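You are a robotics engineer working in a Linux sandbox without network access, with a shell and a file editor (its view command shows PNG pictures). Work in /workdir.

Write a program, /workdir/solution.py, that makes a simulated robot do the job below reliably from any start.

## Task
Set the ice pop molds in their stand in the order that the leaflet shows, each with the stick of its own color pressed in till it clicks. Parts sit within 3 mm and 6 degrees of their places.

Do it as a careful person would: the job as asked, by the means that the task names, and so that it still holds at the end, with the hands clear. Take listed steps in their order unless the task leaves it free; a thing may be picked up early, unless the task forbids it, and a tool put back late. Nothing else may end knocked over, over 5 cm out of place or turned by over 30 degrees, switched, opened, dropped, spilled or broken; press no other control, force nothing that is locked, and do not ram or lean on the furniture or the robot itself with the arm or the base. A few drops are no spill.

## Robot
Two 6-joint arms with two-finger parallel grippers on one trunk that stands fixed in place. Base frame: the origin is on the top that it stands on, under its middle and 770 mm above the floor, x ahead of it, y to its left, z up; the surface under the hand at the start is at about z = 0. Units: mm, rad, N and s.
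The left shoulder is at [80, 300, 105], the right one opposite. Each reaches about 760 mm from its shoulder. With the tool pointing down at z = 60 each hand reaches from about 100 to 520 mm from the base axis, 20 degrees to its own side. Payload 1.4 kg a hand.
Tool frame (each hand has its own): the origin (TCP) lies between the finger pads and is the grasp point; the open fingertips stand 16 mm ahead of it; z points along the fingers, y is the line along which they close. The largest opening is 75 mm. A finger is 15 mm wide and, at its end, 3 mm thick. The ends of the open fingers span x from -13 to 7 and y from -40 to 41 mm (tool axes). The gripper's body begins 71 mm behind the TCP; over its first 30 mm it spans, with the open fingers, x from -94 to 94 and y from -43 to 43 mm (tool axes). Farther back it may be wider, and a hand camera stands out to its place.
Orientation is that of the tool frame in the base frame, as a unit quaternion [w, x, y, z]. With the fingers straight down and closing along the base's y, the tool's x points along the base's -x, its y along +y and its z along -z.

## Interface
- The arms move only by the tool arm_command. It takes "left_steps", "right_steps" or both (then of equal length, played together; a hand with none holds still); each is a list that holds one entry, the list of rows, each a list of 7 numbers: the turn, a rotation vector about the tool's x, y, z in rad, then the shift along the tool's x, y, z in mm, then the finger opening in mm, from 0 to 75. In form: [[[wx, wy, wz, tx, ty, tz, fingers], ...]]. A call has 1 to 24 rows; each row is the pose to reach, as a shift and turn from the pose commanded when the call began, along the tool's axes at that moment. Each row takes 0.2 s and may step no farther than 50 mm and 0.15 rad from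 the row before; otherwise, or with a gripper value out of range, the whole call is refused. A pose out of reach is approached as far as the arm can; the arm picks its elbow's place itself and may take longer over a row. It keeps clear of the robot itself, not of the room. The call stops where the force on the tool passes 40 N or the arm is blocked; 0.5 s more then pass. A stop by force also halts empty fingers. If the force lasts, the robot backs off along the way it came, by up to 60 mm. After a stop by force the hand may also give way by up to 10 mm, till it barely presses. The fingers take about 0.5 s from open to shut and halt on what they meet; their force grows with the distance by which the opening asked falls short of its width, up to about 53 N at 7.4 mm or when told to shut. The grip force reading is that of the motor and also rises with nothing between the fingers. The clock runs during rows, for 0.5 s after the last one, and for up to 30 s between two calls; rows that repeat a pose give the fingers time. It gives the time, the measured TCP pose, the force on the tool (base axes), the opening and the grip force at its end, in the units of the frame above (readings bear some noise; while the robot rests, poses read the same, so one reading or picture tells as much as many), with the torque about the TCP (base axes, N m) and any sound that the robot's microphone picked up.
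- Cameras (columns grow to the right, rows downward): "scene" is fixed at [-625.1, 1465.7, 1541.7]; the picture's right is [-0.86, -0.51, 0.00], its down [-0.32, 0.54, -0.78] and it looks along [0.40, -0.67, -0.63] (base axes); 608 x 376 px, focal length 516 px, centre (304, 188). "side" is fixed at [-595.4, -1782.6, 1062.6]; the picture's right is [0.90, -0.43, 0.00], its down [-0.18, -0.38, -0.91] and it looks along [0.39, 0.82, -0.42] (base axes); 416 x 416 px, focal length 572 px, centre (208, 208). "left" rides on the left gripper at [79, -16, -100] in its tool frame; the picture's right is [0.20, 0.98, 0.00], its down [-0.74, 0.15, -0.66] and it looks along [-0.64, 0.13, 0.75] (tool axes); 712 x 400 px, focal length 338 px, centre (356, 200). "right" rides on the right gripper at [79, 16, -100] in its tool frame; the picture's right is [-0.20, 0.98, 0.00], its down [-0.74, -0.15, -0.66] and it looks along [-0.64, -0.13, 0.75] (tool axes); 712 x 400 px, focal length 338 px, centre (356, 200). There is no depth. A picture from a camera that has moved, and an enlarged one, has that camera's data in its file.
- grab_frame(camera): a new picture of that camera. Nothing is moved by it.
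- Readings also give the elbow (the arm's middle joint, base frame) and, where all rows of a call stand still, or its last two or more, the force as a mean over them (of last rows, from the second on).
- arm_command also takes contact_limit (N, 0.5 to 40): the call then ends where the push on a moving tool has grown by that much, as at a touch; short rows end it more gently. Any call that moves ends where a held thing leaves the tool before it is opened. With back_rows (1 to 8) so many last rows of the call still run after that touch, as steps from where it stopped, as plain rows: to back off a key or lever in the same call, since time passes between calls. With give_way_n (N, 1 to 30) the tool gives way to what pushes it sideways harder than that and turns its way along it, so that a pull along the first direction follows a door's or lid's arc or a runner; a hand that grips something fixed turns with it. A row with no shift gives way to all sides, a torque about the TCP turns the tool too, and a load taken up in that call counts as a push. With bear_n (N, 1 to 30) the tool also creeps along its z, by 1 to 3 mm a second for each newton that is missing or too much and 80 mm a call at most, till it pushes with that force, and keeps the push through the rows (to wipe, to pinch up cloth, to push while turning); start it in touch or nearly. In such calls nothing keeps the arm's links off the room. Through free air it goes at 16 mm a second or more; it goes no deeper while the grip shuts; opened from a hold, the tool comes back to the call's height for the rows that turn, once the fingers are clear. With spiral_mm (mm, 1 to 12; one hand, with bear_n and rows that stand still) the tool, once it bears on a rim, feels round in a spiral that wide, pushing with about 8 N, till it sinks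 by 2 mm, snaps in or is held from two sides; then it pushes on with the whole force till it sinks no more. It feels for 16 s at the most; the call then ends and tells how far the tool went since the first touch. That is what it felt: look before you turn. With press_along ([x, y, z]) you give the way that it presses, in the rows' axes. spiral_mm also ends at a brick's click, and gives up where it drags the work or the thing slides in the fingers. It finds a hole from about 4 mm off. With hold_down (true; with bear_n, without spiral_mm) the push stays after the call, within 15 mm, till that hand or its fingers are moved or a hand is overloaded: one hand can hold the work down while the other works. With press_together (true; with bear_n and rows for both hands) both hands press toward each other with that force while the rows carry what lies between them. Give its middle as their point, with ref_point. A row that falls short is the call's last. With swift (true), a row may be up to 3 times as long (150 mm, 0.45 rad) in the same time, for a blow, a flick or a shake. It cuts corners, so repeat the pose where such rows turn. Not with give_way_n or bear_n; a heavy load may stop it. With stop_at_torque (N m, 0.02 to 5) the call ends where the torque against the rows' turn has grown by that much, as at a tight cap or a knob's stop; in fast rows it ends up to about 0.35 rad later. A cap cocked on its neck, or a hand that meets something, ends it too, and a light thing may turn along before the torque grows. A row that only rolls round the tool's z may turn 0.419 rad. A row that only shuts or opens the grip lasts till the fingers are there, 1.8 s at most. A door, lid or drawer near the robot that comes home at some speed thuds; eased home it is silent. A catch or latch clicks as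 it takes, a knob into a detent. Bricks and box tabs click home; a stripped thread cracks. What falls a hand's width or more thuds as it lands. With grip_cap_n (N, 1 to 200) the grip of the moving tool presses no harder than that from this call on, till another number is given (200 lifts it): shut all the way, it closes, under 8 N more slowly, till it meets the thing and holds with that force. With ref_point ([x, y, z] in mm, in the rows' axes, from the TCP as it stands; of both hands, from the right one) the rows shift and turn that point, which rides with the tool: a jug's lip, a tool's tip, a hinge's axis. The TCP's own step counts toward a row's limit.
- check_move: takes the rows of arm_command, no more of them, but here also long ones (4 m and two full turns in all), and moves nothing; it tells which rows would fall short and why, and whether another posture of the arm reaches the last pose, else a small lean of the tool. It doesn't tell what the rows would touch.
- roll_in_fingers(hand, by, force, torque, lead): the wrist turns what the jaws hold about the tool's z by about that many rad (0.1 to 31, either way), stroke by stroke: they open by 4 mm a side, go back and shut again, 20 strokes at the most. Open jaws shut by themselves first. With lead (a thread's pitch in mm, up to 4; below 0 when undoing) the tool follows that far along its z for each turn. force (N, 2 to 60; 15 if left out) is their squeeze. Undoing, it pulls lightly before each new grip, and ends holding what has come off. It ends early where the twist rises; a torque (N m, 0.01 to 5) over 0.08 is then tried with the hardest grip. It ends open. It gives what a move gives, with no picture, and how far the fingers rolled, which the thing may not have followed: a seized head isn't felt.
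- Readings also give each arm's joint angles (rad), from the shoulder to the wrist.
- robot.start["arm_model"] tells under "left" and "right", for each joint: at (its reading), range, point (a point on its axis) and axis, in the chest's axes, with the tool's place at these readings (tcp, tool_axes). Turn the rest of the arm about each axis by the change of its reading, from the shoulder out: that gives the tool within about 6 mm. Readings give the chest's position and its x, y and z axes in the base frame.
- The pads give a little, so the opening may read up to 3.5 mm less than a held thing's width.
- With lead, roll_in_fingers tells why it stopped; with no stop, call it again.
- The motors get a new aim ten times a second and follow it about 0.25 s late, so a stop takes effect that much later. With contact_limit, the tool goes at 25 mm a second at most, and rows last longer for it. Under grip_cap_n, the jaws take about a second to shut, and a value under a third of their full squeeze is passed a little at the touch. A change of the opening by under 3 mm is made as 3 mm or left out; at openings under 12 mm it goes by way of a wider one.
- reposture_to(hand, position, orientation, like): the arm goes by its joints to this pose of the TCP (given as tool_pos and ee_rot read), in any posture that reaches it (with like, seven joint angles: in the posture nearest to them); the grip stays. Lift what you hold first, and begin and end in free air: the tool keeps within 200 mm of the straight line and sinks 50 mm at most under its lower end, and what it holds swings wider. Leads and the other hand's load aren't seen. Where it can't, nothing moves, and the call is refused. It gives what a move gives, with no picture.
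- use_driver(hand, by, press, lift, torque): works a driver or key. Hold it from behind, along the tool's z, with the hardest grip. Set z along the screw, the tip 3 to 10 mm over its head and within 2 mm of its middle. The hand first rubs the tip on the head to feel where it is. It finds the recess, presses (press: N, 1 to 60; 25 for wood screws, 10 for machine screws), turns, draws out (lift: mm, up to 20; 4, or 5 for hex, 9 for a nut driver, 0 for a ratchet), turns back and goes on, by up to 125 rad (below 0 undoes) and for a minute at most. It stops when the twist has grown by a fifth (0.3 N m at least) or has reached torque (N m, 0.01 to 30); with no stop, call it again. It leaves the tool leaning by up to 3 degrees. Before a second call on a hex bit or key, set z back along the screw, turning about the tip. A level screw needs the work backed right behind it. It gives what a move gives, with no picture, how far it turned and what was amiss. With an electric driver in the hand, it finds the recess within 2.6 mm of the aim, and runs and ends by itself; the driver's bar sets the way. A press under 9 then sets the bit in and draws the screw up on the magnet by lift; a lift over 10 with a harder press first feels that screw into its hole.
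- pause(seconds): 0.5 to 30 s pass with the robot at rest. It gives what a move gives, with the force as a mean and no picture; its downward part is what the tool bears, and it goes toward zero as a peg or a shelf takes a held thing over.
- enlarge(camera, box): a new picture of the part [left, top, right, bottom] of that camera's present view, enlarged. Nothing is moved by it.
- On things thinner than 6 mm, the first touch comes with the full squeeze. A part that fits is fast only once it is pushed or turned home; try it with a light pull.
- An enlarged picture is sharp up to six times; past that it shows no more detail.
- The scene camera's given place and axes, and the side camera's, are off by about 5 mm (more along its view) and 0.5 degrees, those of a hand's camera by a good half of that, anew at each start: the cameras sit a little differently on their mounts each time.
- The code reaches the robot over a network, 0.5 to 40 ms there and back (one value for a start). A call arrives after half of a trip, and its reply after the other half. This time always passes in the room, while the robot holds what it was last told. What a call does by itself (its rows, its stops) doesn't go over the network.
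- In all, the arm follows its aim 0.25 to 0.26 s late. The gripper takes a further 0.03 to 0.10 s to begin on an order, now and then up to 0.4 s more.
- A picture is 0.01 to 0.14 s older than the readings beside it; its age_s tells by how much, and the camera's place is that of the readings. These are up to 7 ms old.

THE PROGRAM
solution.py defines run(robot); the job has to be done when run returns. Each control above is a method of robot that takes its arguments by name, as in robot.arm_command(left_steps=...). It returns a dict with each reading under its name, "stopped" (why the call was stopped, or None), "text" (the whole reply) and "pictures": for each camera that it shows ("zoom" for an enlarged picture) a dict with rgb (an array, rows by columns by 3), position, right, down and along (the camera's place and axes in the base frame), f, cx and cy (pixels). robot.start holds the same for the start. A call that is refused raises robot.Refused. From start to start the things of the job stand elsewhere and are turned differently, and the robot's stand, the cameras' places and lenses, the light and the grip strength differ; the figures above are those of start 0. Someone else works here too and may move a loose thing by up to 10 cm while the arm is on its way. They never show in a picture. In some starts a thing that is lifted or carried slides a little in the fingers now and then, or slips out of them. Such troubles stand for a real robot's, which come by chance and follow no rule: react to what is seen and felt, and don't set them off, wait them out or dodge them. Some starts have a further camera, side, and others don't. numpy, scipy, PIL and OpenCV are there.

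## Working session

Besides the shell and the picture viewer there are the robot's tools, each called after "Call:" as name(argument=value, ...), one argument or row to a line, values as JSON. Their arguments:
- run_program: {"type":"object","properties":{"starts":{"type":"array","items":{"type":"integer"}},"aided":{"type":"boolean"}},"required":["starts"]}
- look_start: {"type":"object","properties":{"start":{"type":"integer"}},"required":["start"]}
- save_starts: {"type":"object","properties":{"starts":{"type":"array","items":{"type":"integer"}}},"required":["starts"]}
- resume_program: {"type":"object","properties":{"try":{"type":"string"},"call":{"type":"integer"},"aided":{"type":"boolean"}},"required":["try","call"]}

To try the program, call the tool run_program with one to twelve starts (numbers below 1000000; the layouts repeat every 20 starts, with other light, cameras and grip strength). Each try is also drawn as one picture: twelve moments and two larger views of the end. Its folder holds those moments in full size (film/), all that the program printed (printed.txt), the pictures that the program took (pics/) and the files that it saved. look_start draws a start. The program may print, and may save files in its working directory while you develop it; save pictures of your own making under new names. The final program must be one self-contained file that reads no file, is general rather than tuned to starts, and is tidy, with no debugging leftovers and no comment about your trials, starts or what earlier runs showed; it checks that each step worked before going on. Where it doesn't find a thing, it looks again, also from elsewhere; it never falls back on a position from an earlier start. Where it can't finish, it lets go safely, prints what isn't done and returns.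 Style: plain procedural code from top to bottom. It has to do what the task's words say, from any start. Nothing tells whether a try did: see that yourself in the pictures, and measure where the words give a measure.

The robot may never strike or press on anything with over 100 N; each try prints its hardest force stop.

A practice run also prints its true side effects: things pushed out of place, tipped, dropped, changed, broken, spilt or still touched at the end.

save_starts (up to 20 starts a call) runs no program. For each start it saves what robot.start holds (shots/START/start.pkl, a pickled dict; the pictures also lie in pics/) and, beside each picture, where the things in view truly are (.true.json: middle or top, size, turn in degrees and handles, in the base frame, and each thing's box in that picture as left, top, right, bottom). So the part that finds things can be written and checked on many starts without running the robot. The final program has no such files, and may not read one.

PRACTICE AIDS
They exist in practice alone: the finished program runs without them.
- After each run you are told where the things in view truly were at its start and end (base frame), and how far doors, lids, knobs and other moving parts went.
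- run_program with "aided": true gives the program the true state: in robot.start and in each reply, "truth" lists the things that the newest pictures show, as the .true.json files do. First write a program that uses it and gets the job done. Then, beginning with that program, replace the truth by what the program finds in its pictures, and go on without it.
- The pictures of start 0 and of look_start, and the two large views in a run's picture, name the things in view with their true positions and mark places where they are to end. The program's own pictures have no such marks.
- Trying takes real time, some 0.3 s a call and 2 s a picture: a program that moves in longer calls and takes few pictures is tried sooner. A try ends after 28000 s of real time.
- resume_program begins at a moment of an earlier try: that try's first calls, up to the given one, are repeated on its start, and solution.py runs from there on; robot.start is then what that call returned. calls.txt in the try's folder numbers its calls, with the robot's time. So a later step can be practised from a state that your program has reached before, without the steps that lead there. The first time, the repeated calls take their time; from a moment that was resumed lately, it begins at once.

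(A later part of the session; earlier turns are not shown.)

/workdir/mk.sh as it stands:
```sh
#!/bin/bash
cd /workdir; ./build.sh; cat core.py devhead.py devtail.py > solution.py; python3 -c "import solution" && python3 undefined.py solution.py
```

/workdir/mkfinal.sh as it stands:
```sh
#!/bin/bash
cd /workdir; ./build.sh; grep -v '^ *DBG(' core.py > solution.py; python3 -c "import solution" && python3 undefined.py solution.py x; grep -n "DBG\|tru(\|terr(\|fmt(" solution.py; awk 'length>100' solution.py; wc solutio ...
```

```bash
cd /workdir && ./mkfinal.sh && cp solution.py final_v3.py && cat src/7_handle.py
```

```text
unused: ['run']
 1980 11038 87532 solution.py
# ---------------------------------------------------------------- choosing a grip

# Tilts of the fingers against a part's axis.
TILTS = [*np.arange(10, 45, 2.5), *range(45, 121, 5), *range(-120, 10, 10)]
# Where on a part's axis it may be held, where that point lies between the pads, a cost, and tilts.
GRIP_POINTS = {
    "mold": [(-5, (-1.5, 0, 7), 0, TILTS), (-5, (0, 0, 12), 200, TILTS),
             (-40, (-1.5, 0, 7), 300, TILTS), (-3, (0, 0, 12), 350, range(-20, 41, 10)),
             (-72, (-1.5, 0, 7), 400, range(130, 231, 10))],
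    "stick": [(-14, (-2, 0, 4), 0, TILTS), (-16, (0, 0, 9), 200, TILTS),
              (-20, (0, 0, 11), 300, TILTS), (-85, (0, 0, 7), 400, range(60, 301, 10))],
}
# Turns of the fingers against the part's wide side, and their costs.
ASKEW = {"mold": {0: 0, 90: 30}, "stick": {0: 0, 15: 7, -15: 7, 25: 13, -25: 13, 90: 40}}
# Ways into a seat, the best first: height of letting go, joint room, the part's turns and leans.
ENTRIES = {
    "mold": [(8, 0.05, [0], [0]), (30, 0.05, [0], [0])],
    "stick": [(8, 0.3, [0], [0]), (8, 0.18, [0], [0]), (8, 0.05, [0], [0]),
              (30, 0.1, [0, 30, -30, 60, -60, 90], [0, 12, -12])],
}
MOUTH = {"mold": COLLAR, "stick": TRAY}
INSIDE = 46  # A stick this near its seat sticks in its mold, and would lift it.
HALF_TURN = np.diag([-1.0, -1.0, 1.0, 1.0])


def seat_of(job, name):
    """Where a part belongs."""
    seat = job.things["stand"] @ shift(*(HOLES[job.order.index(name[0])] + COLLAR * UP))
    if name[1] == "stick":
        mold = job.things.get(twin_of(name), seat)
        seat = (mold if mold[:3, 0] @ seat[:3, 0] > 0 else mold @ HALF_TURN) @ shift(0, 0, TRAY)
    return seat


def remember_seated(job, name):
    if name[1] == "mold":
        remember_on(job, name, seat_of(job, name), "stand", spread_of(0.4, 0.1, 0.2, 0.7))
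    else:
        remember_on(job, name, seat_of(job, name), twin_of(name), spread_of(0.7, 0.5, 0.7, 1.5))


def in_seat(job, name, frame, up, across):
    """Whether a part at this pose stands no farther than that from its seat."""
    offset = inverse(seat_of(job, name)) @ frame
    return offset[2, 3] < up and np.linalg.norm(offset[:2, 3]) < across and lean_of(offset) < 30


def grips(kind):
    """Ways to hold a part, the best first: tool poses in its frame, and the width held."""
    found = []
    for height, pad, base_cost, tilts in GRIP_POINTS[kind]:
        girth = PART_SKINS[kind][np.abs(PART_SKINS[kind][:, 2] - height) < 7]
        for askew, cost in ASKEW[kind].items():
            for tilt in tilts:
                plain = askew % 90 == 0 and tilt % 10 == 0
                for heading in (askew, askew + 180) if plain or not base_cost else ():
                    rotation = pointing((0, 0, 0), heading, tilt)[:3, :3]
                    found.append(SimpleNamespace(
                        kind=kind, pose=pose(rotation, height * UP - rotation @ pad), plain=plain,
                        width=np.ptp(girth @ rotation[:, 1]),
                        cost=base_cost + cost + max(tilt - 20, min(80 - 4 * tilt, 70 - tilt / 2))))
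    return sorted(found, key=lambda grip: grip.cost)


def has_room(job, arm, tool, opening, ignored, room, floor=MAT_Z):
    """Whether the hand, opened this far, fits at a pose and the arm gets there."""
    if any(np.abs(gap(tool, other) * [1, 1, 1, 80, 80, 80]).max() < 12 for other in job.blocked):
        return False
    return (tool[2, 2] < 0.1 and carried(tool, BODY_SKIN)[:, 2].min() > MAT_Z + 3
            and clearance(job, carried(tool, hand_points(opening)), ignored, floor) > 2
            and reach(arm, tool, room) is not None)


def hover(tool):
    return shift(0, 0, 36) @ tool @ shift(0, 0, -14)


def fits_at(job, arm, grip, frame, ignored=None, room=0.05):
    """Whether a grip can be taken on a part at this pose, which may lie off the mat."""
    tool = frame @ grip.pose
    floor = np.clip(carried(frame, PART_SKINS[grip.kind])[:, 2].min(), 0, MAT_Z) - 1
    return all(has_room(job, arm, goal, grip.width + 20, ignored, room, floor)
               for goal in (tool, hover(tool)))


def agreed_at(job, arm, grip, frame):
    tool = frame @ grip.pose
    return robot_agrees(job, arm, raised(arm, tool, tool[2, 3] + 90), shift(0, 0, -8) @ tool)


def seating_turn(job, name, arm, grip, height, room, spins, leans):
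    """A turn of the part about its seat's mouth with which this grip can enter, or None."""
    inside = in_seat(job, name, job.things[name], INSIDE, 15)
    for lean, spin, half in product(leans, spins, (0, 180)):
        flip = turned_about(pose(turn((spin + half) * DEG * UP)), -MOUTH[name[1]] * UP,
                            turn(spin * DEG * UP)[:, 1] * lean * DEG)
        frame = seat_of(job, name) @ flip @ shift(0, 0, height)
        if inside and frame[:3, 0] @ job.things[name][:3, 0] < 0:
            continue
        if has_room(job, arm, frame @ grip.pose, grip.width + 9, name, room) and agreed_at(
                job, arm, grip, frame):
            return flip
    return None


def plan_seating(job, name):
    """An arm and a grip that suit the part both where it is and at its seat, or None."""
    frame = job.things[name]
    holds = [(arm, grip) for grip in grips(name[1]) for arm in nearest_arms(job, frame[:3, 3])]
    for entry in ENTRIES[name[1]]:
        for arm, grip in list(holds):
            if not fits_at(job, arm, grip, frame):
                holds = [hold for hold in holds if hold[0] is not arm or hold[1] is not grip]
                continue
            flip = seating_turn(job, name, arm, grip, *entry)
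            if flip is not None and agreed_at(job, arm, grip, frame):
                return arm, grip, flip, entry[0]
    return None


def resting_poses(job, name):
    """Poses in which a part could be put down on the mat beside the stand, clear of all else."""
    points = PART_SKINS[name[1]]
    spots = [(-110, y, 0) for y in range(-130, 171, 60)]
    spots += [(x, y, 0) for x in (-100, -35, 30) for y in (230, 290, 350)]
    spots = sorted(carried(job.things["stand"], spots),
                   key=lambda spot: np.linalg.norm(spot - job.things[name][:3, 3]))
    rests = []
    for attitude in RESTING[name[1]][:3]:
        for spot in spots:
            for heading in np.arange(0, 360, 30) * DEG:
                rotation = turn(heading * UP) @ turn(np.array(attitude) * DEG)
                frame = pose(rotation, spot - rotation @ MIDDLE)
                frame[2, 3] += MAT_Z - carried(frame, points)[:, 2].min()
                if clearance(job, carried(shift(0, 0, 12) @ frame, points), name) > 10:
                    rests.append(frame)
    return rests


def first_match(job, name, holds, frames):
    """The first of these holds and part poses that suit each other, or None."""
    for frame, (arm, grip) in product(frames, holds):
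        for target in (frame, frame @ HALF_TURN):
            if fits_at(job, arm, grip, target, name, 0.12) and agreed_at(job, arm, grip, target):
                return arm, grip, target
    return None


def plan_turning(job, name):
    """An arm, a grip and a pose to put the part down in, from which it is seated sooner."""
    frame, rests = job.things[name], resting_poses(job, name)
    holds = [(arm, grip) for grip in grips(name[1]) if grip.plain
             for arm in nearest_arms(job, frame[:3, 3])]
    now = [hold for hold in holds if fits_at(job, *hold, frame) and agreed_at(job, *hold, frame)]
    later = [hold for hold in holds
             if now and seating_turn(job, name, *hold, *ENTRIES[name[1]][-1]) is not None]
    for moves_left in (2, 1, 0):
        useful = []
        for rest in rests if later else ():
            if first_match(job, name, later, [rest]):
                plan = first_match(job, name, now, [rest])
                if plan:
                    return plan
                useful.append(rest)
        useful = useful[::len(useful) // 12 + 1] if moves_left else []
        later = [hold for hold in holds if first_match(job, name, [hold], useful)]
    job.stuck.add(name)
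    raise Trouble("no grip suits it")


# ---------------------------------------------------------------- taking and placing parts

SQUEEZE = {"mold": 18, "stick": 200}
STIFFNESS = np.array([80.0, 80, 80, 10, 10, 10])  # N m per rad


def check_part(job, arm, name):
    view = look(job, arm)
    DBG(job, arm, 'check', view=view, seen=view.seen.get(name), err=terr(job, name))
    share, count = view.seen.get(name, (0, 0))
    before = {other: frame[:3, 3] for other, frame in job.things.items()}
    if count > 12 and share < 0.35:
        forget(job, name)
    update_parts(job, arm, view)
    if any(other not in job.things or np.linalg.norm(job.things[other][:3, 3] - place) > 6
           for other, place in before.items()):
        raise Trouble("something is not where it was")


def pick(job, arm, name, grip):
    def goal():
        return job.things[name] @ grip.pose

    take_turn(job, arm)
    arm.opening = grip.width + 20
    travel(job, arm, raised(arm, hover(goal())))
    check_part(job, arm, name)
    went = move(job, arm, shift(0, 0, 25) @ goal(), goal(), step=15)
    if not went or np.linalg.norm(gap(tool_now(job, arm), goal())[:3]) > 11:
        job.blocked.append(goal())
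        forget(job, name)
        raise Trouble("the hand was stopped")
    check_part(job, arm, name)
    settle(job, arm, goal(), 1.2)
    set_fingers(job, arm, 0, grip_cap_n=SQUEEZE[name[1]])
    frame = job.things[name]
    forget(job, name)
    if abs(finger_gap(job, arm) - grip.width) > 4.5:
        set_fingers(job, arm, grip.width + 20)
        raise Trouble("the fingers missed it")
    job.clicked.discard(name)
    arm.held = SimpleNamespace(name=name, width=grip.width, source=frame, click_z=np.inf,
                               pose=inverse(tool_now(job, arm)) @ frame, flip=np.eye(4))


def lift(job, arm, height):
    if not move(job, arm, raised(arm, shift(0, 0, height) @ tool_now(job, arm)), step=14):
        raise Trouble("the lift was stopped")


def let_go(job, arm, extra):
    """Open by extra and draw the hand straight up."""
    held, arm.held = arm.held, None
    job.last_seen[held.name] = carried(tool_now(job, arm) @ held.pose, MIDDLE)
    set_fingers(job, arm, held.width + extra)
    lift(job, arm, 42)


def put_down(job, arm, target):
    """Set the held part down; if it meets an edge on the way, try a little to the side."""
    goal = target @ inverse(arm.held.pose)
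    travel(job, arm, raised(arm, shift(0, 0, 42) @ goal))
    for along, aside in product((0, 2, -2), (0, 1.5, -1.5, 3, -3)):
        aim = shift(*(target[:3, :2] @ [aside, along])) @ goal
        settle(job, arm, raised(arm, shift(0, 0, 38) @ aim))
        move(job, arm, shift(0, 0, 2) @ aim, step=10)
        DBG(job, arm, 'put', aside=aside, left=tool_now(job, arm)[2, 3] - goal[2, 3])
        if tool_now(job, arm)[2, 3] < goal[2, 3] + 14:
            break
    let_go(job, arm, 15)


def look_at_load(job, arm, trust):
    """See whether the part has slid in the fingers, and update the map from the same picture.

    Another pose of the part is taken only if it fits better by more than trust.
    """
    view, held = take_view(job, arm), arm.held
    mold = held.name[0], "mold"
    twin = part_hulls(view, view.camera, mold, job.things[mold]) if mold in job.things else ()
    by_colour = [altered(view, camera=view.mount, washed_maps=view.maps)]
    from_hand = [altered(view, camera=view.mount)] if held.name[1] == "stick" else by_colour

    def edges_in(view, frame, span):
        return part_edges(job, view, view.camera, held.name, frame, span, view.fingers, twin, True)

    share = fit_body(from_hand, held.pose, spread_of(0.4, 0.4, 0.3, 0.3), edges_in, (4, 3, 3))[0]
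    best = max(share + trust, 0.6), held.pose
    slid = np.diag(np.array([3, 0.7, 3, DEG, 5 * DEG, DEG]) ** 2)
    slid[3:, 3:] += np.outer(held.pose[:3, 2], held.pose[:3, 2]) * (4 * DEG) ** 2
    for slide, swing in product((0, 7, 14, 21), (0, -12, 12, -25, 25)):
        if best[0] < 0.9:
            start = turned_about(held.pose @ shift(0, 0, -slide), 5 * UP, (0, swing * DEG, 0))
            fit = fit_body(by_colour, start, slid, edges_in, WIDE[2:])
            best = max(best, fit, key=lambda fit: fit[0])
    DBG(job, arm, 'held', view=view, tight=share, best=best[0], change=gap(held.pose, best[1]) * [1, 1, 1, 57, 57, 57])
    held.pose = best[1]
    paint(view.hidden, part_hulls(view, view.mount, held.name, held.pose, True), 4)
    track(job, arm, view)
    DBG(job, arm, 'inhand', err=terr(job, held.name, arm), stand=view.seen.get('stand'), mold=view.seen.get(mold), support=stand_support(job, view))
    return view


def over_seat(job, arm, height, twist=0):
    """The tool pose that holds the part this far above its seat, leaned about the mouth."""
    seat = seat_of(job, arm.held.name) @ arm.held.flip @ pose(turn(twist * DEG * UP))
    mouth = carried(seat, (0, 0, -MOUTH[arm.held.name[1]]))
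    goal = lean_to_reach(arm, seat @ shift(0, 0, height) @ inverse(arm.held.pose), mouth, 24)
    if goal is None:
        raise Trouble("its seat is out of reach")
    return goal


def height_over_seat(job, arm):
    return (inverse(seat_of(job, arm.held.name)) @ tool_now(job, arm) @ arm.held.pose)[2, 3]


def check_stand(job, arm, height, trust):
    """Make sure that the stand, and the mold that a stick is to enter, are where they were."""
    mold = arm.held.name[0], "mold"
    for back in (45, 90):
        travel(job, arm, raised(arm, backed(over_seat(job, arm, height), back)))
        view = look_at_load(job, arm, trust)
        share, count = view.seen.get(mold, (0, 0))
        if not stand_missed(job, view) and (count <= 12 or share >= 0.1):
            return
    if stand_missed(job, view):
        job.stand_moved = True
        raise Trouble("the stand is not where it was")
    forget(job, mold)
    raise Trouble("its mold is gone")


def enter_seat(job, arm, last, enough):
    """Carry the part over its seat and lower it to last above it, or at least to enough."""
    kind = arm.held.name[1]
    depth = LENGTH[kind] - MOUTH[kind]
    for trust in (0.15, 0.05, 0, 0):
        check_stand(job, arm, depth + 24, trust)
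        travel(job, arm, over_seat(job, arm, depth + 20))
        settle(job, arm, over_seat(job, arm, depth + 6), 1.2)
        move(job, arm, over_seat(job, arm, depth - 14), step=12)
        DBG(job, arm, 'entered', h=height_over_seat(job, arm) - depth, err=terr(job, arm.held.name, arm))
        if height_over_seat(job, arm) < depth - 4:
            move(job, arm, *[over_seat(job, arm, height)
                             for height in np.linspace(depth - 24, last, 5)], step=12)
        DBG(job, arm, 'lowered', h=height_over_seat(job, arm), err=terr(job, arm.held.name, arm))
        if height_over_seat(job, arm) > last + 4:
            relax(job, arm)
        if height_over_seat(job, arm) < enough:
            return
        lift(job, arm, depth + 24 - height_over_seat(job, arm))
    job.stand_moved = True
    raise Trouble("it does not go in")


def bearing(job, arm, height, force, twist=0):
    """Joint aims that push the stick down: each soft joint is aimed beyond by what it will give."""
    angles = reach(arm, over_seat(job, arm, height, twist))
    tool, axes, points = chain(arm, angles)
    spot = carried(tool @ arm.held.pose, (0, 0, -TRAY))
    return angles + np.cross(axes, spot - points) @ -UP * force / 1000 / STIFFNESS


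def clicked(job, arm, bottom=0):
    """Whether the held stick has clicked near the bottom of its way, a height over its seat."""
    sunk = arm.held.click_z - tool_now(job, arm)[2, 3]
    return height_over_seat(job, arm) + sunk < bottom + 14


def press(job, arm, force):
    """Push the stick on by up to 10 mm and, once down, twist it to and fro; gives the way made."""
    height = max(height_over_seat(job, arm), 0)
    first, last = bearing(job, arm, height, 0), bearing(job, arm, max(height - 10, 0), force)
    went = run_path(job, arm, [*np.linspace(first, last, 8), last])
    DBG(job, arm, 'press %d 0' % force, h0=height, h=height_over_seat(job, arm), F=job.reply[arm.hand + '_force'], heard=job.reply.get('heard'), stop=job.reply['stopped'], truth=tru(job.reply, arm.held.name))
    for twist in (2, 4, 1, -2, -4, -1) if height < 3 and force > 20 else ():
        if went and not clicked(job, arm):
            went = run_path(job, arm, [bearing(job, arm, 0, force, twist)], arm.aim)
            DBG(job, arm, 'press %d %d' % (force, twist), h=height_over_seat(job, arm), F=job.reply[arm.hand + '_force'], heard=job.reply.get('heard'), stop=job.reply['stopped'], truth=tru(job.reply, arm.held.name))
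            if went and clicked(job, arm):
                run_path(job, arm, [bearing(job, arm, 0, force / 2)], arm.aim)
    relax(job, arm)
    return height - max(height_over_seat(job, arm), 0)


def centre_plug(job, arm):
    """If the stick's plug is just over its mold's mouth, or caught on the rim, guide it in."""
    offset = inverse(seat_of(job, arm.held.name)) @ tool_now(job, arm) @ arm.held.pose
    aside = np.linalg.norm(carried(offset, -TRAY * UP)[:2])
    if offset[2, 3] < 13 and (offset[2, 3] > 5 or aside > 4.5):
        DBG(job, arm, 'centre', h=offset[2, 3], aside=aside)
        settle(job, arm, over_seat(job, arm, 8))
        move(job, arm, over_seat(job, arm, 0), step=5)
        relax(job, arm)


def press_till_click(job, arm, strongest):
    """Press, and harder where the stick goes no farther, as it may have slid in the fingers."""
    force, bottom = 10, 0
    for _ in range(16):
        if not clicked(job, arm, bottom):
            centre_plug(job, arm)
        if clicked(job, arm, bottom) or force > strongest:
            break
        low = height_over_seat(job, arm) < 3
        way = press(job, arm, force)
        if low or (way < 4 and height_over_seat(job, arm) > 3):
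            force, bottom = force + 6, max(height_over_seat(job, arm), 0)
    if not clicked(job, arm, bottom):
        job.stand_moved = True
        raise Trouble("it does not click")


def check_seat(job, arm, name):
    """See from close by, and if need be from farther back, that the part is at its seat."""
    remember_seated(job, name)
    for back in (0, 30, 30):
        if back:
            travel(job, arm, raised(arm, backed(tool_now(job, arm), back)))
        view = look(job, arm)
        DBG(job, arm, 'seated', view=view, seen=view.seen.get(name), err=terr(job, name))
        if confirmed(view, name, 15):
            job.done.add(name)
            return
    forget(job, name)
    raise Trouble("it is not seen at its seat")


def seat_part(job, name, attempt):
    """Bring a part to its seat or, if no grip suits that yet, into a better pose."""
    plan = plan_seating(job, name)
    if plan is None:
        arm, grip, target = plan_turning(job, name)
        DBG(job, arm, '!! turning %s %s' % name, hand=arm.hand, tilt=180 - lean_of(grip.pose), cost=grip.cost, target=fmt(target), tool=fmt(target @ grip.pose))
        pick(job, arm, name, grip)
        lift(job, arm, 42)
        put_down(job, arm, target)
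        return
    arm, grip, flip, height = plan
    DBG(job, arm, '== %s %s' % name, hand=arm.hand, tilt=180 - lean_of(grip.pose), askew=yaw(grip.pose), width=grip.width, height=height, flip=yaw(flip), cost=grip.cost)
    pick(job, arm, name, grip)
    arm.held.flip, source = flip, arm.held.source
    if name[1] == "mold" or not in_seat(job, name, source, INSIDE, 15):
        lift(job, arm, 42)
        enter_seat(job, arm, height, height + 7 if name[1] == "mold" else INSIDE)
    if name[1] == "mold":
        let_go(job, arm, 9)
        check_seat(job, arm, name)
    elif height > 8 or lean_of(source) > 30:
        let_go(job, arm, 20)
    else:
        press_till_click(job, arm, 28 + 6 * min(attempt, 2))
        job.clicked.add(name)
        let_go(job, arm, 20)
        check_seat(job, arm, name)


# ---------------------------------------------------------------- the job

def put_back(job, arm):
    """Put the held part where it came from or, failing that, on whatever lies under it."""
    if lean_of(arm.held.source) > 30:
        job.blocked.append(arm.held.source @ inverse(arm.held.pose))
    try:
        put_down(job, arm, arm.held.source)
    except Trouble:
        if arm.held is not None:
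            goal = tool_now(job, arm)
            while (clearance(job, carried(goal, load_points(arm))) > 3
                   and solve_joints(arm, shift(0, 0, -2) @ goal, arm.errors) is not None):
                goal = shift(0, 0, -2) @ goal
            move(job, arm, goal, step=10)
            let_go(job, arm, 15)


def get_clear(job):
    """After trouble, put back what a hand still holds, unless that is in its seat, and go up."""
    for arm in job.arms.values():
        if not arm.parked:
            relax(job, arm)
            if arm.held is not None:
                frame = tool_now(job, arm) @ arm.held.pose
                if "stand" in job.things and in_seat(job, arm.held.name, frame, 50, 25):
                    let_go(job, arm, 15)
                else:
                    put_back(job, arm)
            if tool_now(job, arm)[2, 3] < 180:
                lift(job, arm, 180 - tool_now(job, arm)[2, 3])
            set_fingers(job, arm, 75)


def attempted(step, job, *details):
    """Run a step; if it or a fit in it fails, bring the hands to safety and give False."""
    try:
        step(job, *details)
        return True
    except (Trouble, ValueError, cv2.error) as trouble:
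        DBG(job, None, '!! %s %s: %r' % (step.__name__, details[:1] if details and isinstance(details[0], tuple) else '', trouble), stop=str(job.reply['stopped'])[:70], truth=details and isinstance(details[0], tuple) and tru(job.reply, details[0]))
        if details and details[0] in NAMES:
            job.troubles[details[0]] = trouble
        if step is not get_clear:
            attempted(get_clear, job)
        return False


def wake(job, arm):
    """Raise a hand and find its camera's place, if need be before other backgrounds."""
    picture = job.robot.start["pictures"][arm.hand]
    for x in (380, 300, 220):
        known = calibrate_mount(arm, picture, finger_gap(job, arm))
        move(job, arm, pointing((x, 300 * arm.side, 195), 0, 25))
        if known:
            break
        picture = job.robot.grab_frame(camera=arm.hand)["pictures"][arm.hand]
    arm.parked = True


def prepare(job):
    """Map the table and read the leaflet."""
    for arm in job.arms.values():
        attempted(wake, job, arm)
    if attempted(map_table, job) and job.readings:
        job.order = list(max(set(job.readings), key=job.readings.count))


def inspect(job):
    """Look at the stand from both sides: it may have been moved, or parts may be gone from it."""
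    views = []
    if job.stand_moved and "stand" in job.things:
        remember_stand(job, job.things["stand"])
    for arm in job.arms.values():
        take_turn(job, arm)
        travel(job, arm, raised(arm, pointing((255, arm.side * 70, 225), arm.side * -20, 25)))
        views.append(look(job, arm))
        DBG(job, arm, 'inspect', view=views[-1], support=stand_support(job, views[-1]), low={n: v for n, v in views[-1].seen.items() if v[0] < 0.55})
    job.stand_moved = "stand" not in job.things or any(stand_missed(job, view) for view in views)
    if job.stand_moved:
        map_table(job)
        return
    for name in list(job.done):
        gone = any(missed(view, name) for view in views) and not any(
            confirmed(view, name, 15) for view in views)
        if gone and (name[1] == "stick" or not near_twin(job, name)):
            DBG(job, None, '!! gone %s %s' % name)
            forget(job, name)


def complete_map(job, name):
    """Look for the things that are off the map, since they may be in the way."""
    if job.stand_moved and not attempted(inspect, job):
        return
    for other in [name] + [other for other in NAMES[1:] if other not in job.lost]:
        if other not in job.things and not attempted(search, job, other):
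            job.lost.add(other)


def is_due(job, name):
    return name not in job.done and (name[1] == "mold" or twin_of(name) in job.done)


def do_part(job, name):
    """Try till a part is in its seat; give up for now if it isn't found or can't be held."""
    job.stuck.discard(name)
    for attempt in range(8):
        if is_due(job, name) and name not in job.stuck:
            complete_map(job, name)
        if job.stand_moved or name not in job.things or name in job.stuck or not is_due(job, name):
            return
        needs_click = name[1] == "stick" and name not in job.clicked
        if not needs_click and in_seat(job, name, job.things[name], 4, 20):
            remember_seated(job, name)
            job.done.add(name)
        else:
            attempted(seat_part, job, name, attempt)


def do_parts(job, names):
    """Seat the parts in this order, and leave out those that fail."""
    failed = set()
    for _ in range(2 * len(names)):
        due = [name for name in names if is_due(job, name) and name not in failed]
        if due and "stand" in job.things:
            do_part(job, due[0])
            if is_due(job, due[0]):
                failed.add(due[0])


def report(job):
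    undone = [name for name in NAMES[1:] if name not in job.done]
    if not job.order:
        print("Nothing is done: the stand or the leaflet's plan was not found.")
    elif not undone:
        print("All molds stand in the leaflet's order, and every stick has clicked.")
    for name in undone if job.order else ():
        reason = f": {job.troubles[name]}" if name in job.troubles else ""
        print(f"Not done: the {name[0]} {name[1]}{reason}.")


def run(robot):
    job = new_job(robot)
    prepare(job)
    if job.order:
        molds = [(colour, "mold") for colour in job.order]
        sticks = [(colour, "stick") for colour in job.order]
        do_parts(job, molds)
        do_parts(job, molds + sticks)
        attempted(inspect, job)
        do_parts(job, molds + sticks)
    for arm in job.arms.values():
        attempted(park, job, arm)
    report(job)
```

```bash
cd /workdir && cat u7.py && cat mkdrop.sh && cat drop.py && ls runs | tail -12 && grep -n "def altered" -A4 src/*.py && cat ed.py
```

```text
import sys,pickle,cv2,numpy as np,collections
from snap import *
S=load(sys.argv[1]); S.DBG=lambda *a,**k:None
np.set_printoptions(precision=1,suppress=True,linewidth=200)
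for run,name in (('056_start78',('pink','stick')),('056_start85',('red','stick'))):
    s=pickle.load(open(f'snaps/{run}.pkl','rb'))[-1]; job,arm=revive(S,s); f=job.things[name]
    print(run,'top',f[:3,3],'x',f[:3,0]*10,'y',f[:3,1]*10,'z',f[:3,2]*10,'tip',S.carried(f,(0,0,-106)),'low',S.carried(f,S.PART_SKINS['stick'])[:,2].min())
    print(' rails',[r[:3,3] for r in job.rails.values()])
    out=[]
    for g in S.grips('stick'):
        tool=f@g.pose
        if tool[2,2]>0.1: continue
        floor=np.clip(S.carried(f,S.PART_SKINS['stick'])[:,2].min(),0,S.MAT_Z)-1
        c=[S.clearance(job,S.carried(t,S.hand_points(g.width+20)),None,floor) for t in (tool,S.hover(tool))]
        c2=S.clearance(job,S.carried(tool,S.hand_points(g.width+20)),name,floor)
        c3=S.clearance(job,S.carried(tool,S.hand_points(g.width+10)),name,floor)
        r=[a.hand[0] for a in job.arms.values() if all(S.reach(a,t,0.05) is not None for t in (tool,S.hover(tool)))]
        if r: out.append((min(c),c[0],c[1],c2,c3,''.join(r),g.cost,180-S.lean_of(g.pose),S.yaw(g.pose),g.plain,S.carried(tool,S.BODY_SKIN)[:,2].min(),tool[:3,2]))
    for o in sorted(out,key=lambda o:-o[3])[:12]: print('  %.1f tool %.1f hover %.1f noself %.1f narrow %.1f %s cost %d tilt %.0f askew %.0f plain %d body %.0f %s'%o)
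    print(len(out))
#!/bin/bash
cd /workdir; ./mk.sh; python3 -c "
open('solution.py','a').write(open('drop.py').read() % dict(p=$1,kinds='$2',seed=${3:-0}))"; python3 -c "import solution"

_DROP = dict(p=%(p)s, kinds=%(kinds)r, seed=%(seed)d)
_send0, _dropped, _rng = send, set(), []
def send(job, arm, rows, **options):
    if not _rng: _rng.append(np.random.default_rng(_DROP['seed'] + int(abs(job.robot.start['left_tool_pos'][0] * 10 + job.robot.start['right_tool_pos'][1] * 1000))))
    rng = _rng[0]
    import inspect
    names = [f.function for f in inspect.stack(0)[:5]]
    if arm.held is not None and 'travel' in names and 'enter_seat' in names and len(rows) >= 5 and arm.held.name not in _dropped and arm.held.name[1] in _DROP['kinds']:
        _dropped.add(arm.held.name)
        if rng.random() < _DROP['p']:
            k = int(rng.integers(1, len(rows)))
            cut = [list(r) for r in rows[:k + 2]]
            for r in cut[k:]: r[6] = arm.held.width + 12
            job.robot.arm_command(**{arm.hand + '_steps': [cut]})
            job.reply = job.robot.arm_command(**{arm.hand + '_steps': [[[0, 0, 0, 0, 0, 0, 0]]]})
            DBG(job, arm, '!! DROP %%s %%s' %% arm.held.name, k=k, n=len(rows), at=job.reply[arm.hand + '_tool_pos'], truth=tru(job.reply, arm.held.name))
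            arm.aim = None
            return _send0(job, arm, [[0, 0, 0, 0, 0, 0, 0]])
    return _send0(job, arm, rows, **options)
if _DROP['kinds'] == 'mold':
    _parts0 = do_parts
    def do_parts(job, names):
        _parts0(job, [n for n in names if n[1] == 'mold'])
054_start89
054_start95
054_start96
054_start98
055_start77
055_start83
055_start90
055_start96
056_start78
056_start85
056_start93
056_start96
src/3_see.py:50:def altered(view, **changes):
src/3_see.py-51-    return SimpleNamespace(**{**vars(view), **changes})
src/3_see.py-52-
src/3_see.py-53-
src/3_see.py-54-def depths(camera, points):
def sub(p,a,b,new):
    s=open(p).read(); i=s.index(a); j=s.index(b,i) if b else len(s); open(p,'w').write(s[:i]+new+s[j:])
def rep(p,a,b):
    s=open(p).read(); assert a in s,(p,a); open(p,'w').write(s.replace(a,b))
```

```bash
cd /workdir && cat src/1_base.py src/2_arm.py
```

```text
"""Set ice pop molds in their stand as the leaflet shows and click each one's stick in.

The hand cameras fit outline models to what they see. One Kalman filter holds the
things' poses together with each arm's reading errors, so moves are made in true
coordinates. Poses are 4 x 4 matrices; lengths are in mm.
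"""
from itertools import combinations, product
from types import SimpleNamespace

import cv2
import numpy as np
from scipy.spatial import ConvexHull
from scipy.spatial.transform import Rotation

HANDS = {"left": 1, "right": -1}
JOINTS = [0, 1, 3, 4, 5, 6]
DEG = np.pi / 180
UP = np.array([0.0, 0.0, 1.0])

# Each colour's lowest hue, highest hue and least saturation, at three levels of brightness.
LEVELS = (0.3, 0.55, 0.9)
COLOURS = {
    "red": ((-7, -7, -8), (6, 7, 8), (0.35, 0.35, 0.35)),
    "orange": ((7, 9, 13), (24, 28, 43), (0.7, 0.64, 0.45)),
    "yellow": ((36, 37, 44), (57, 59, 66), (0.45, 0.42, 0.38)),
    "green": ((80, 80, 80), (136, 136, 136), (0.2, 0.2, 0.2)),
    "teal": ((154, 154, 154), (198, 198, 200), (0.22, 0.22, 0.22)),
    "blue": ((209, 209, 209), (237, 237, 235), (0.4, 0.4, 0.4)),
    "purple": ((251, 250, 246), (303, 294, 281), (0.2, 0.2, 0.2)),
    "pink": ((310, 298, 282), (352, 352, 351), (0.2, 0.18, 0.13)),
}

# A part's frame lies in the middle of its top, y along its wide side, z up.
MAT_Z = 9.0
LENGTH = {"mold": 88.0, "stick": 106.0}
STANDING_Z = {"mold": MAT_Z + 88.0, "stick": MAT_Z + 110.0}
COLLAR = 10.0
TRAY = 45.0
MIDDLE = np.array([0.0, 0.0, -35.0])
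# The turns, in degrees, in which a part comes to rest on a flat top.
RESTING = {"mold": [(0, 0, 0), (0, 86, 0), (85, 0, 0), (0, 180, 0)],
           "stick": [(0, 107, 0), (114, 0, 0)]}
PLATE_Z = MAT_Z + 86.0
HOLES = [np.array([x, y, 0.0]) for x in (30, -30) for y in (99, 33, -33, -99)]


class Trouble(Exception):
    """A step did not work out."""


# ---------------------------------------------------------------- geometry

def turn(vector):
    return cv2.Rodrigues(np.array(vector, float))[0]


def turn_vector(matrix):
    return Rotation.from_matrix(matrix).as_rotvec()


def pose(rotation=np.eye(3), place=(0, 0, 0)):
    result = np.eye(4)
    result[:3, :3], result[:3, 3] = rotation, place
    return result


def shift(x, y, z):
    return pose(place=(x, y, z))


def inverse(frame):
    return pose(frame[:3, :3].T, -frame[:3, :3].T @ frame[:3, 3])


def carried(frame, points):
    return np.asarray(points, float) @ frame[:3, :3].T + frame[:3, 3]


def nudged(frame, change):
    """The frame shifted by change[:3] and turned about its origin by change[3:]."""
    return pose(turn(change[3:]) @ frame[:3, :3], frame[:3, 3] + change[:3])


def gap(start, end):
    """The change that nudges start onto end."""
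    return np.r_[end[:3, 3] - start[:3, 3], turn_vector(end[:3, :3] @ start[:3, :3].T)]


def turned_about(frame, pivot, vector):
    rotation = turn(vector)
    return pose(rotation, pivot - rotation @ pivot) @ frame


def pointing(place, heading, tilt):
    """A tool pose whose fingers lean by tilt from straight down toward heading (degrees)."""
    down = np.diag([-1.0, 1.0, -1.0])
    return pose(turn([0, 0, heading * DEG]) @ turn([0, -tilt * DEG, 0]) @ down, place)


def lean_of(frame):
    return np.arccos(np.clip(frame[2, 2], -1, 1)) / DEG


def ring(depth, width, radius, z):
    """Corners of a rounded rectangle, counterclockwise."""
    angles = np.concatenate([np.linspace(k, k + 1, 5) for k in range(4)]) * np.pi / 2
    signs = np.repeat([(1, 1), (-1, 1), (-1, -1), (1, -1)], 5, axis=0)
    flat = signs * [depth / 2 - radius, width / 2 - radius]
    flat = flat + radius * np.c_[np.cos(angles), np.sin(angles)]
    return np.c_[flat, np.full(20, z)]


def solid(*rings):
    return np.vstack([ring(*sizes) for sizes in rings])


# Each part is a list of convex solids.
SHAPES = {
    "mold": [
        solid((27.6, 47, 8, 0), (29, 49, 8.8, -1.5), (29, 49, 8.8, -COLLAR)),
        solid((24, 42.6, 7.7, -COLLAR), (17.7, 34.7, 4.6, -88)),
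    ],
    "stick": [
        solid((8.8, 17.6, 4, 0), (12.2, 22, 4.4, -3), (12.2, 22, 4.4, -25), (11, 17, 3, -41)),
        solid((32, 52, 8.4, -36.7), (33, 53, 8.9, -38), (33, 53, 8.9, -41), (22, 42, 6, -TRAY)),
        solid((4, 11.7, 1, -TRAY), (4, 11.7, 1, -102), (3, 7, 1, -106)),
    ],
}
STAND_BOX = solid((120.6, 288.4, 6.5, 0), (120.6, 288.4, 6.5, MAT_Z - PLATE_Z))


def finger_solids(opening):
    """Both fingers as convex solids in the tool frame."""
    sections = [
        [(back, 0, z), (front, 0, z), (outer, thick, z), (back, 2, z)]
        for z, back, front, outer, thick in (
            (14.4, -5.3, 6.7, 6.7, 2.6), (-12.7, -26, 7, 7, 7.2),
            (-50.1, -48.8, 9, 2.4, 27), (-69, -60, 7.3, 7.3, 30.5))
    ]
    pieces = [np.vstack(sections[:2]), np.vstack(sections[1:])]
    return [(piece + [0, opening / 2, 0]) * [1, side, 1] for side in (1, -1) for piece in pieces]


# ---------------------------------------------------------------- the arms and their errors

# Per arm: joint offsets, joint sag per N m, shift and turn of its foot, and of its camera.
ARM_SPREAD = np.r_[
    np.array([0.7, 0.7, 0.8, 2.5, 2.0, 2.5, 0.01, 0.07, 0.15, 0.2, 0.2, 0.01]) * DEG,
    15, 7, 8, 0.5 * DEG, DEG, 0.5 * DEG, 0.3, 0.3, 0.3, [0.35 * DEG] * 3]
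ARM_SAG = np.array([0, 0.04, 0, 0.3, 0.25, 0]) * DEG
LINK_KG = np.array([1.3, 1.0, 0.4, 0.4, 0.7])
PLAY = np.r_[[0.6] * 3, [0.22 * DEG] * 3]
# Room kept at both ends of each joint's range; an arm at full stretch is read poorly.
JOINT_MARGIN = np.array([[0.05, 0.05, 0.55, 0.05, 0.05, 0.05], [-0.05] * 6]).T


def picture_pose(picture):
    axes = np.array([picture["right"], picture["down"], picture["along"]]).T
    return pose(Rotation.from_matrix(axes).as_matrix(), picture["position"])


def read_pose(reply, hand):
    rotation = Rotation.from_quat(np.roll(reply[hand + "_ee_rot"], -1))
    return pose(rotation.as_matrix(), reply[hand + "_tool_pos"])


def new_arm(start, hand, first_index):
    model = start["arm_model"][hand]
    chest = pose(np.array(start["chest axes"]).T, start["chest position"])
    axes = np.array(model["axis"])[JOINTS] @ chest[:3, :3].T
    tool_axes = Rotation.from_matrix(np.array(model["tool_axes"]).T).as_matrix()
    stated_mount = inverse(read_pose(start, hand)) @ picture_pose(start["pictures"][hand])
    return SimpleNamespace(
        hand=hand, side=HANDS[hand], rest=np.array(model["at"])[JOINTS],
        limits=np.array(model["range"])[JOINTS] + JOINT_MARGIN,
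        axes=axes / np.linalg.norm(axes, axis=1)[:, None],
        points=carried(chest, np.array(model["point"])[JOINTS]),
        tool=chest @ pose(tool_axes, model["tcp"]),
        stated_mount=stated_mount, mount=stated_mount,
        errors=np.r_[np.zeros(6), ARM_SAG, np.zeros(12)],
        index=np.arange(first_index, first_index + 24),
        opening=75.0, held=None, aim=None, parked=False, knows_stand=False)


def chain(arm, angles):
    """The tool pose at these joint angles, with each joint's axis and a point on it."""
    rotation, place, axes, points = np.eye(3), np.zeros(3), [], []
    for axis, point, angle in zip(arm.axes, arm.points, angles - arm.rest):
        axes.append(rotation @ axis)
        points.append(rotation @ point + place)
        rotation = rotation @ turn(axis * angle)
        place = points[-1] - rotation @ point
    return pose(rotation, place) @ arm.tool, np.array(axes), np.array(points)


def gravity_torques(tool, axes, points):
    middles = np.array([(points[1] + points[2]) / 2, (points[2] + points[3]) / 2,
                        points[4], points[5], carried(tool, (-40, 0, -100))])
    beyond = np.triu(np.ones((6, 5)), -1) * LINK_KG
    levers = beyond @ middles - beyond.sum(1)[:, None] * points
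    return (axes * np.cross(levers, -9.81e-3 * UP)).sum(1)


def true_tool(arm, angles, errors):
    torques = gravity_torques(*chain(arm, angles))
    tool = chain(arm, angles + errors[:6] + errors[6:12] * torques)[0]
    return shift(*errors[12:15]) @ turned_about(tool, arm.points[0], errors[15:18])


def true_mount(arm, errors):
    return pose(turn(errors[21:]), errors[18:21]) @ arm.mount


def camera_slopes(arm, angles):
    """How the camera's pose changes with each of the arm's errors."""
    tool, axes, points = chain(arm, angles)
    place = (tool @ arm.mount)[:3, 3]
    joints = np.c_[np.cross(axes, place - points), axes].T
    foot = np.eye(6)
    foot[:3, 3:] = np.cross(np.eye(3), place - points[0]).T
    sag = joints * gravity_torques(tool, axes, points)
    mount = np.kron(np.eye(2), tool[:3, :3])
    mount[:3, 3:] = np.cross(tool[:3, :3].T, place - tool[:3, 3]).T
    return np.c_[joints, sag, foot, mount]


def solve_joints(arm, goal, errors=None):
    """Joint readings that give this pose as read or, with errors, in truth; None if none do."""
    angles = arm.rest.copy()
    offset = goal[:3, 3] - arm.points[0]
    angles[0] = np.arctan2(offset[1], offset[0]) * arm.axes[0, 2]
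    wanted = goal
    for _ in range(1 if errors is None else 3):
        for _ in range(25):
            tool, axes, points = chain(arm, angles)
            miss = gap(tool, wanted) * [1, 1, 1, 200, 200, 200]
            if np.abs(miss).max() < 0.02:
                break
            slopes = np.c_[np.cross(axes, tool[:3, 3] - points), 200 * axes].T
            step = np.linalg.solve(slopes.T @ slopes + np.eye(6), slopes.T @ miss)
            angles += step * min(1, 0.4 / np.abs(step).max())
        else:
            return None
        if errors is not None:
            wanted = tool @ inverse(true_tool(arm, angles, errors)) @ goal
    return angles


def reach(arm, goal, room=0.0):
    """Joint readings for a true pose, or None where that leaves a joint too little room."""
    angles = solve_joints(arm, goal, arm.errors)
    if angles is None:
        return None
    inside = np.minimum(angles - arm.limits[:, 0], arm.limits[:, 1] - angles)
    return angles if inside.min() > room else None


def lean_to_reach(arm, goal, pivot, most, ways=(0,)):
    """The goal leaned about pivot, no more than it takes to reach it; way 0 leans outward."""
    outward = (goal[:3, 3] - arm.points[0]) * [1, 1, 0]
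    axis = np.cross(outward, UP) / np.linalg.norm(outward)
    for way in ways:
        for lean in np.arange(0, most + 0.1, 5 if way else 1.5):
            leaned = turned_about(goal, pivot, turn(way * DEG * UP) @ axis * lean * DEG)
            if reach(arm, leaned) is not None:
                return leaned
    return None


def joint_readings(job, arm, as_read=None):
    angles = solve_joints(arm, read_pose(job.reply, arm.hand) if as_read is None else as_read)
    return np.array(job.reply[arm.hand + "_joint angles"])[JOINTS] if angles is None else angles


def tool_now(job, arm):
    return true_tool(arm, joint_readings(job, arm), arm.errors)
```

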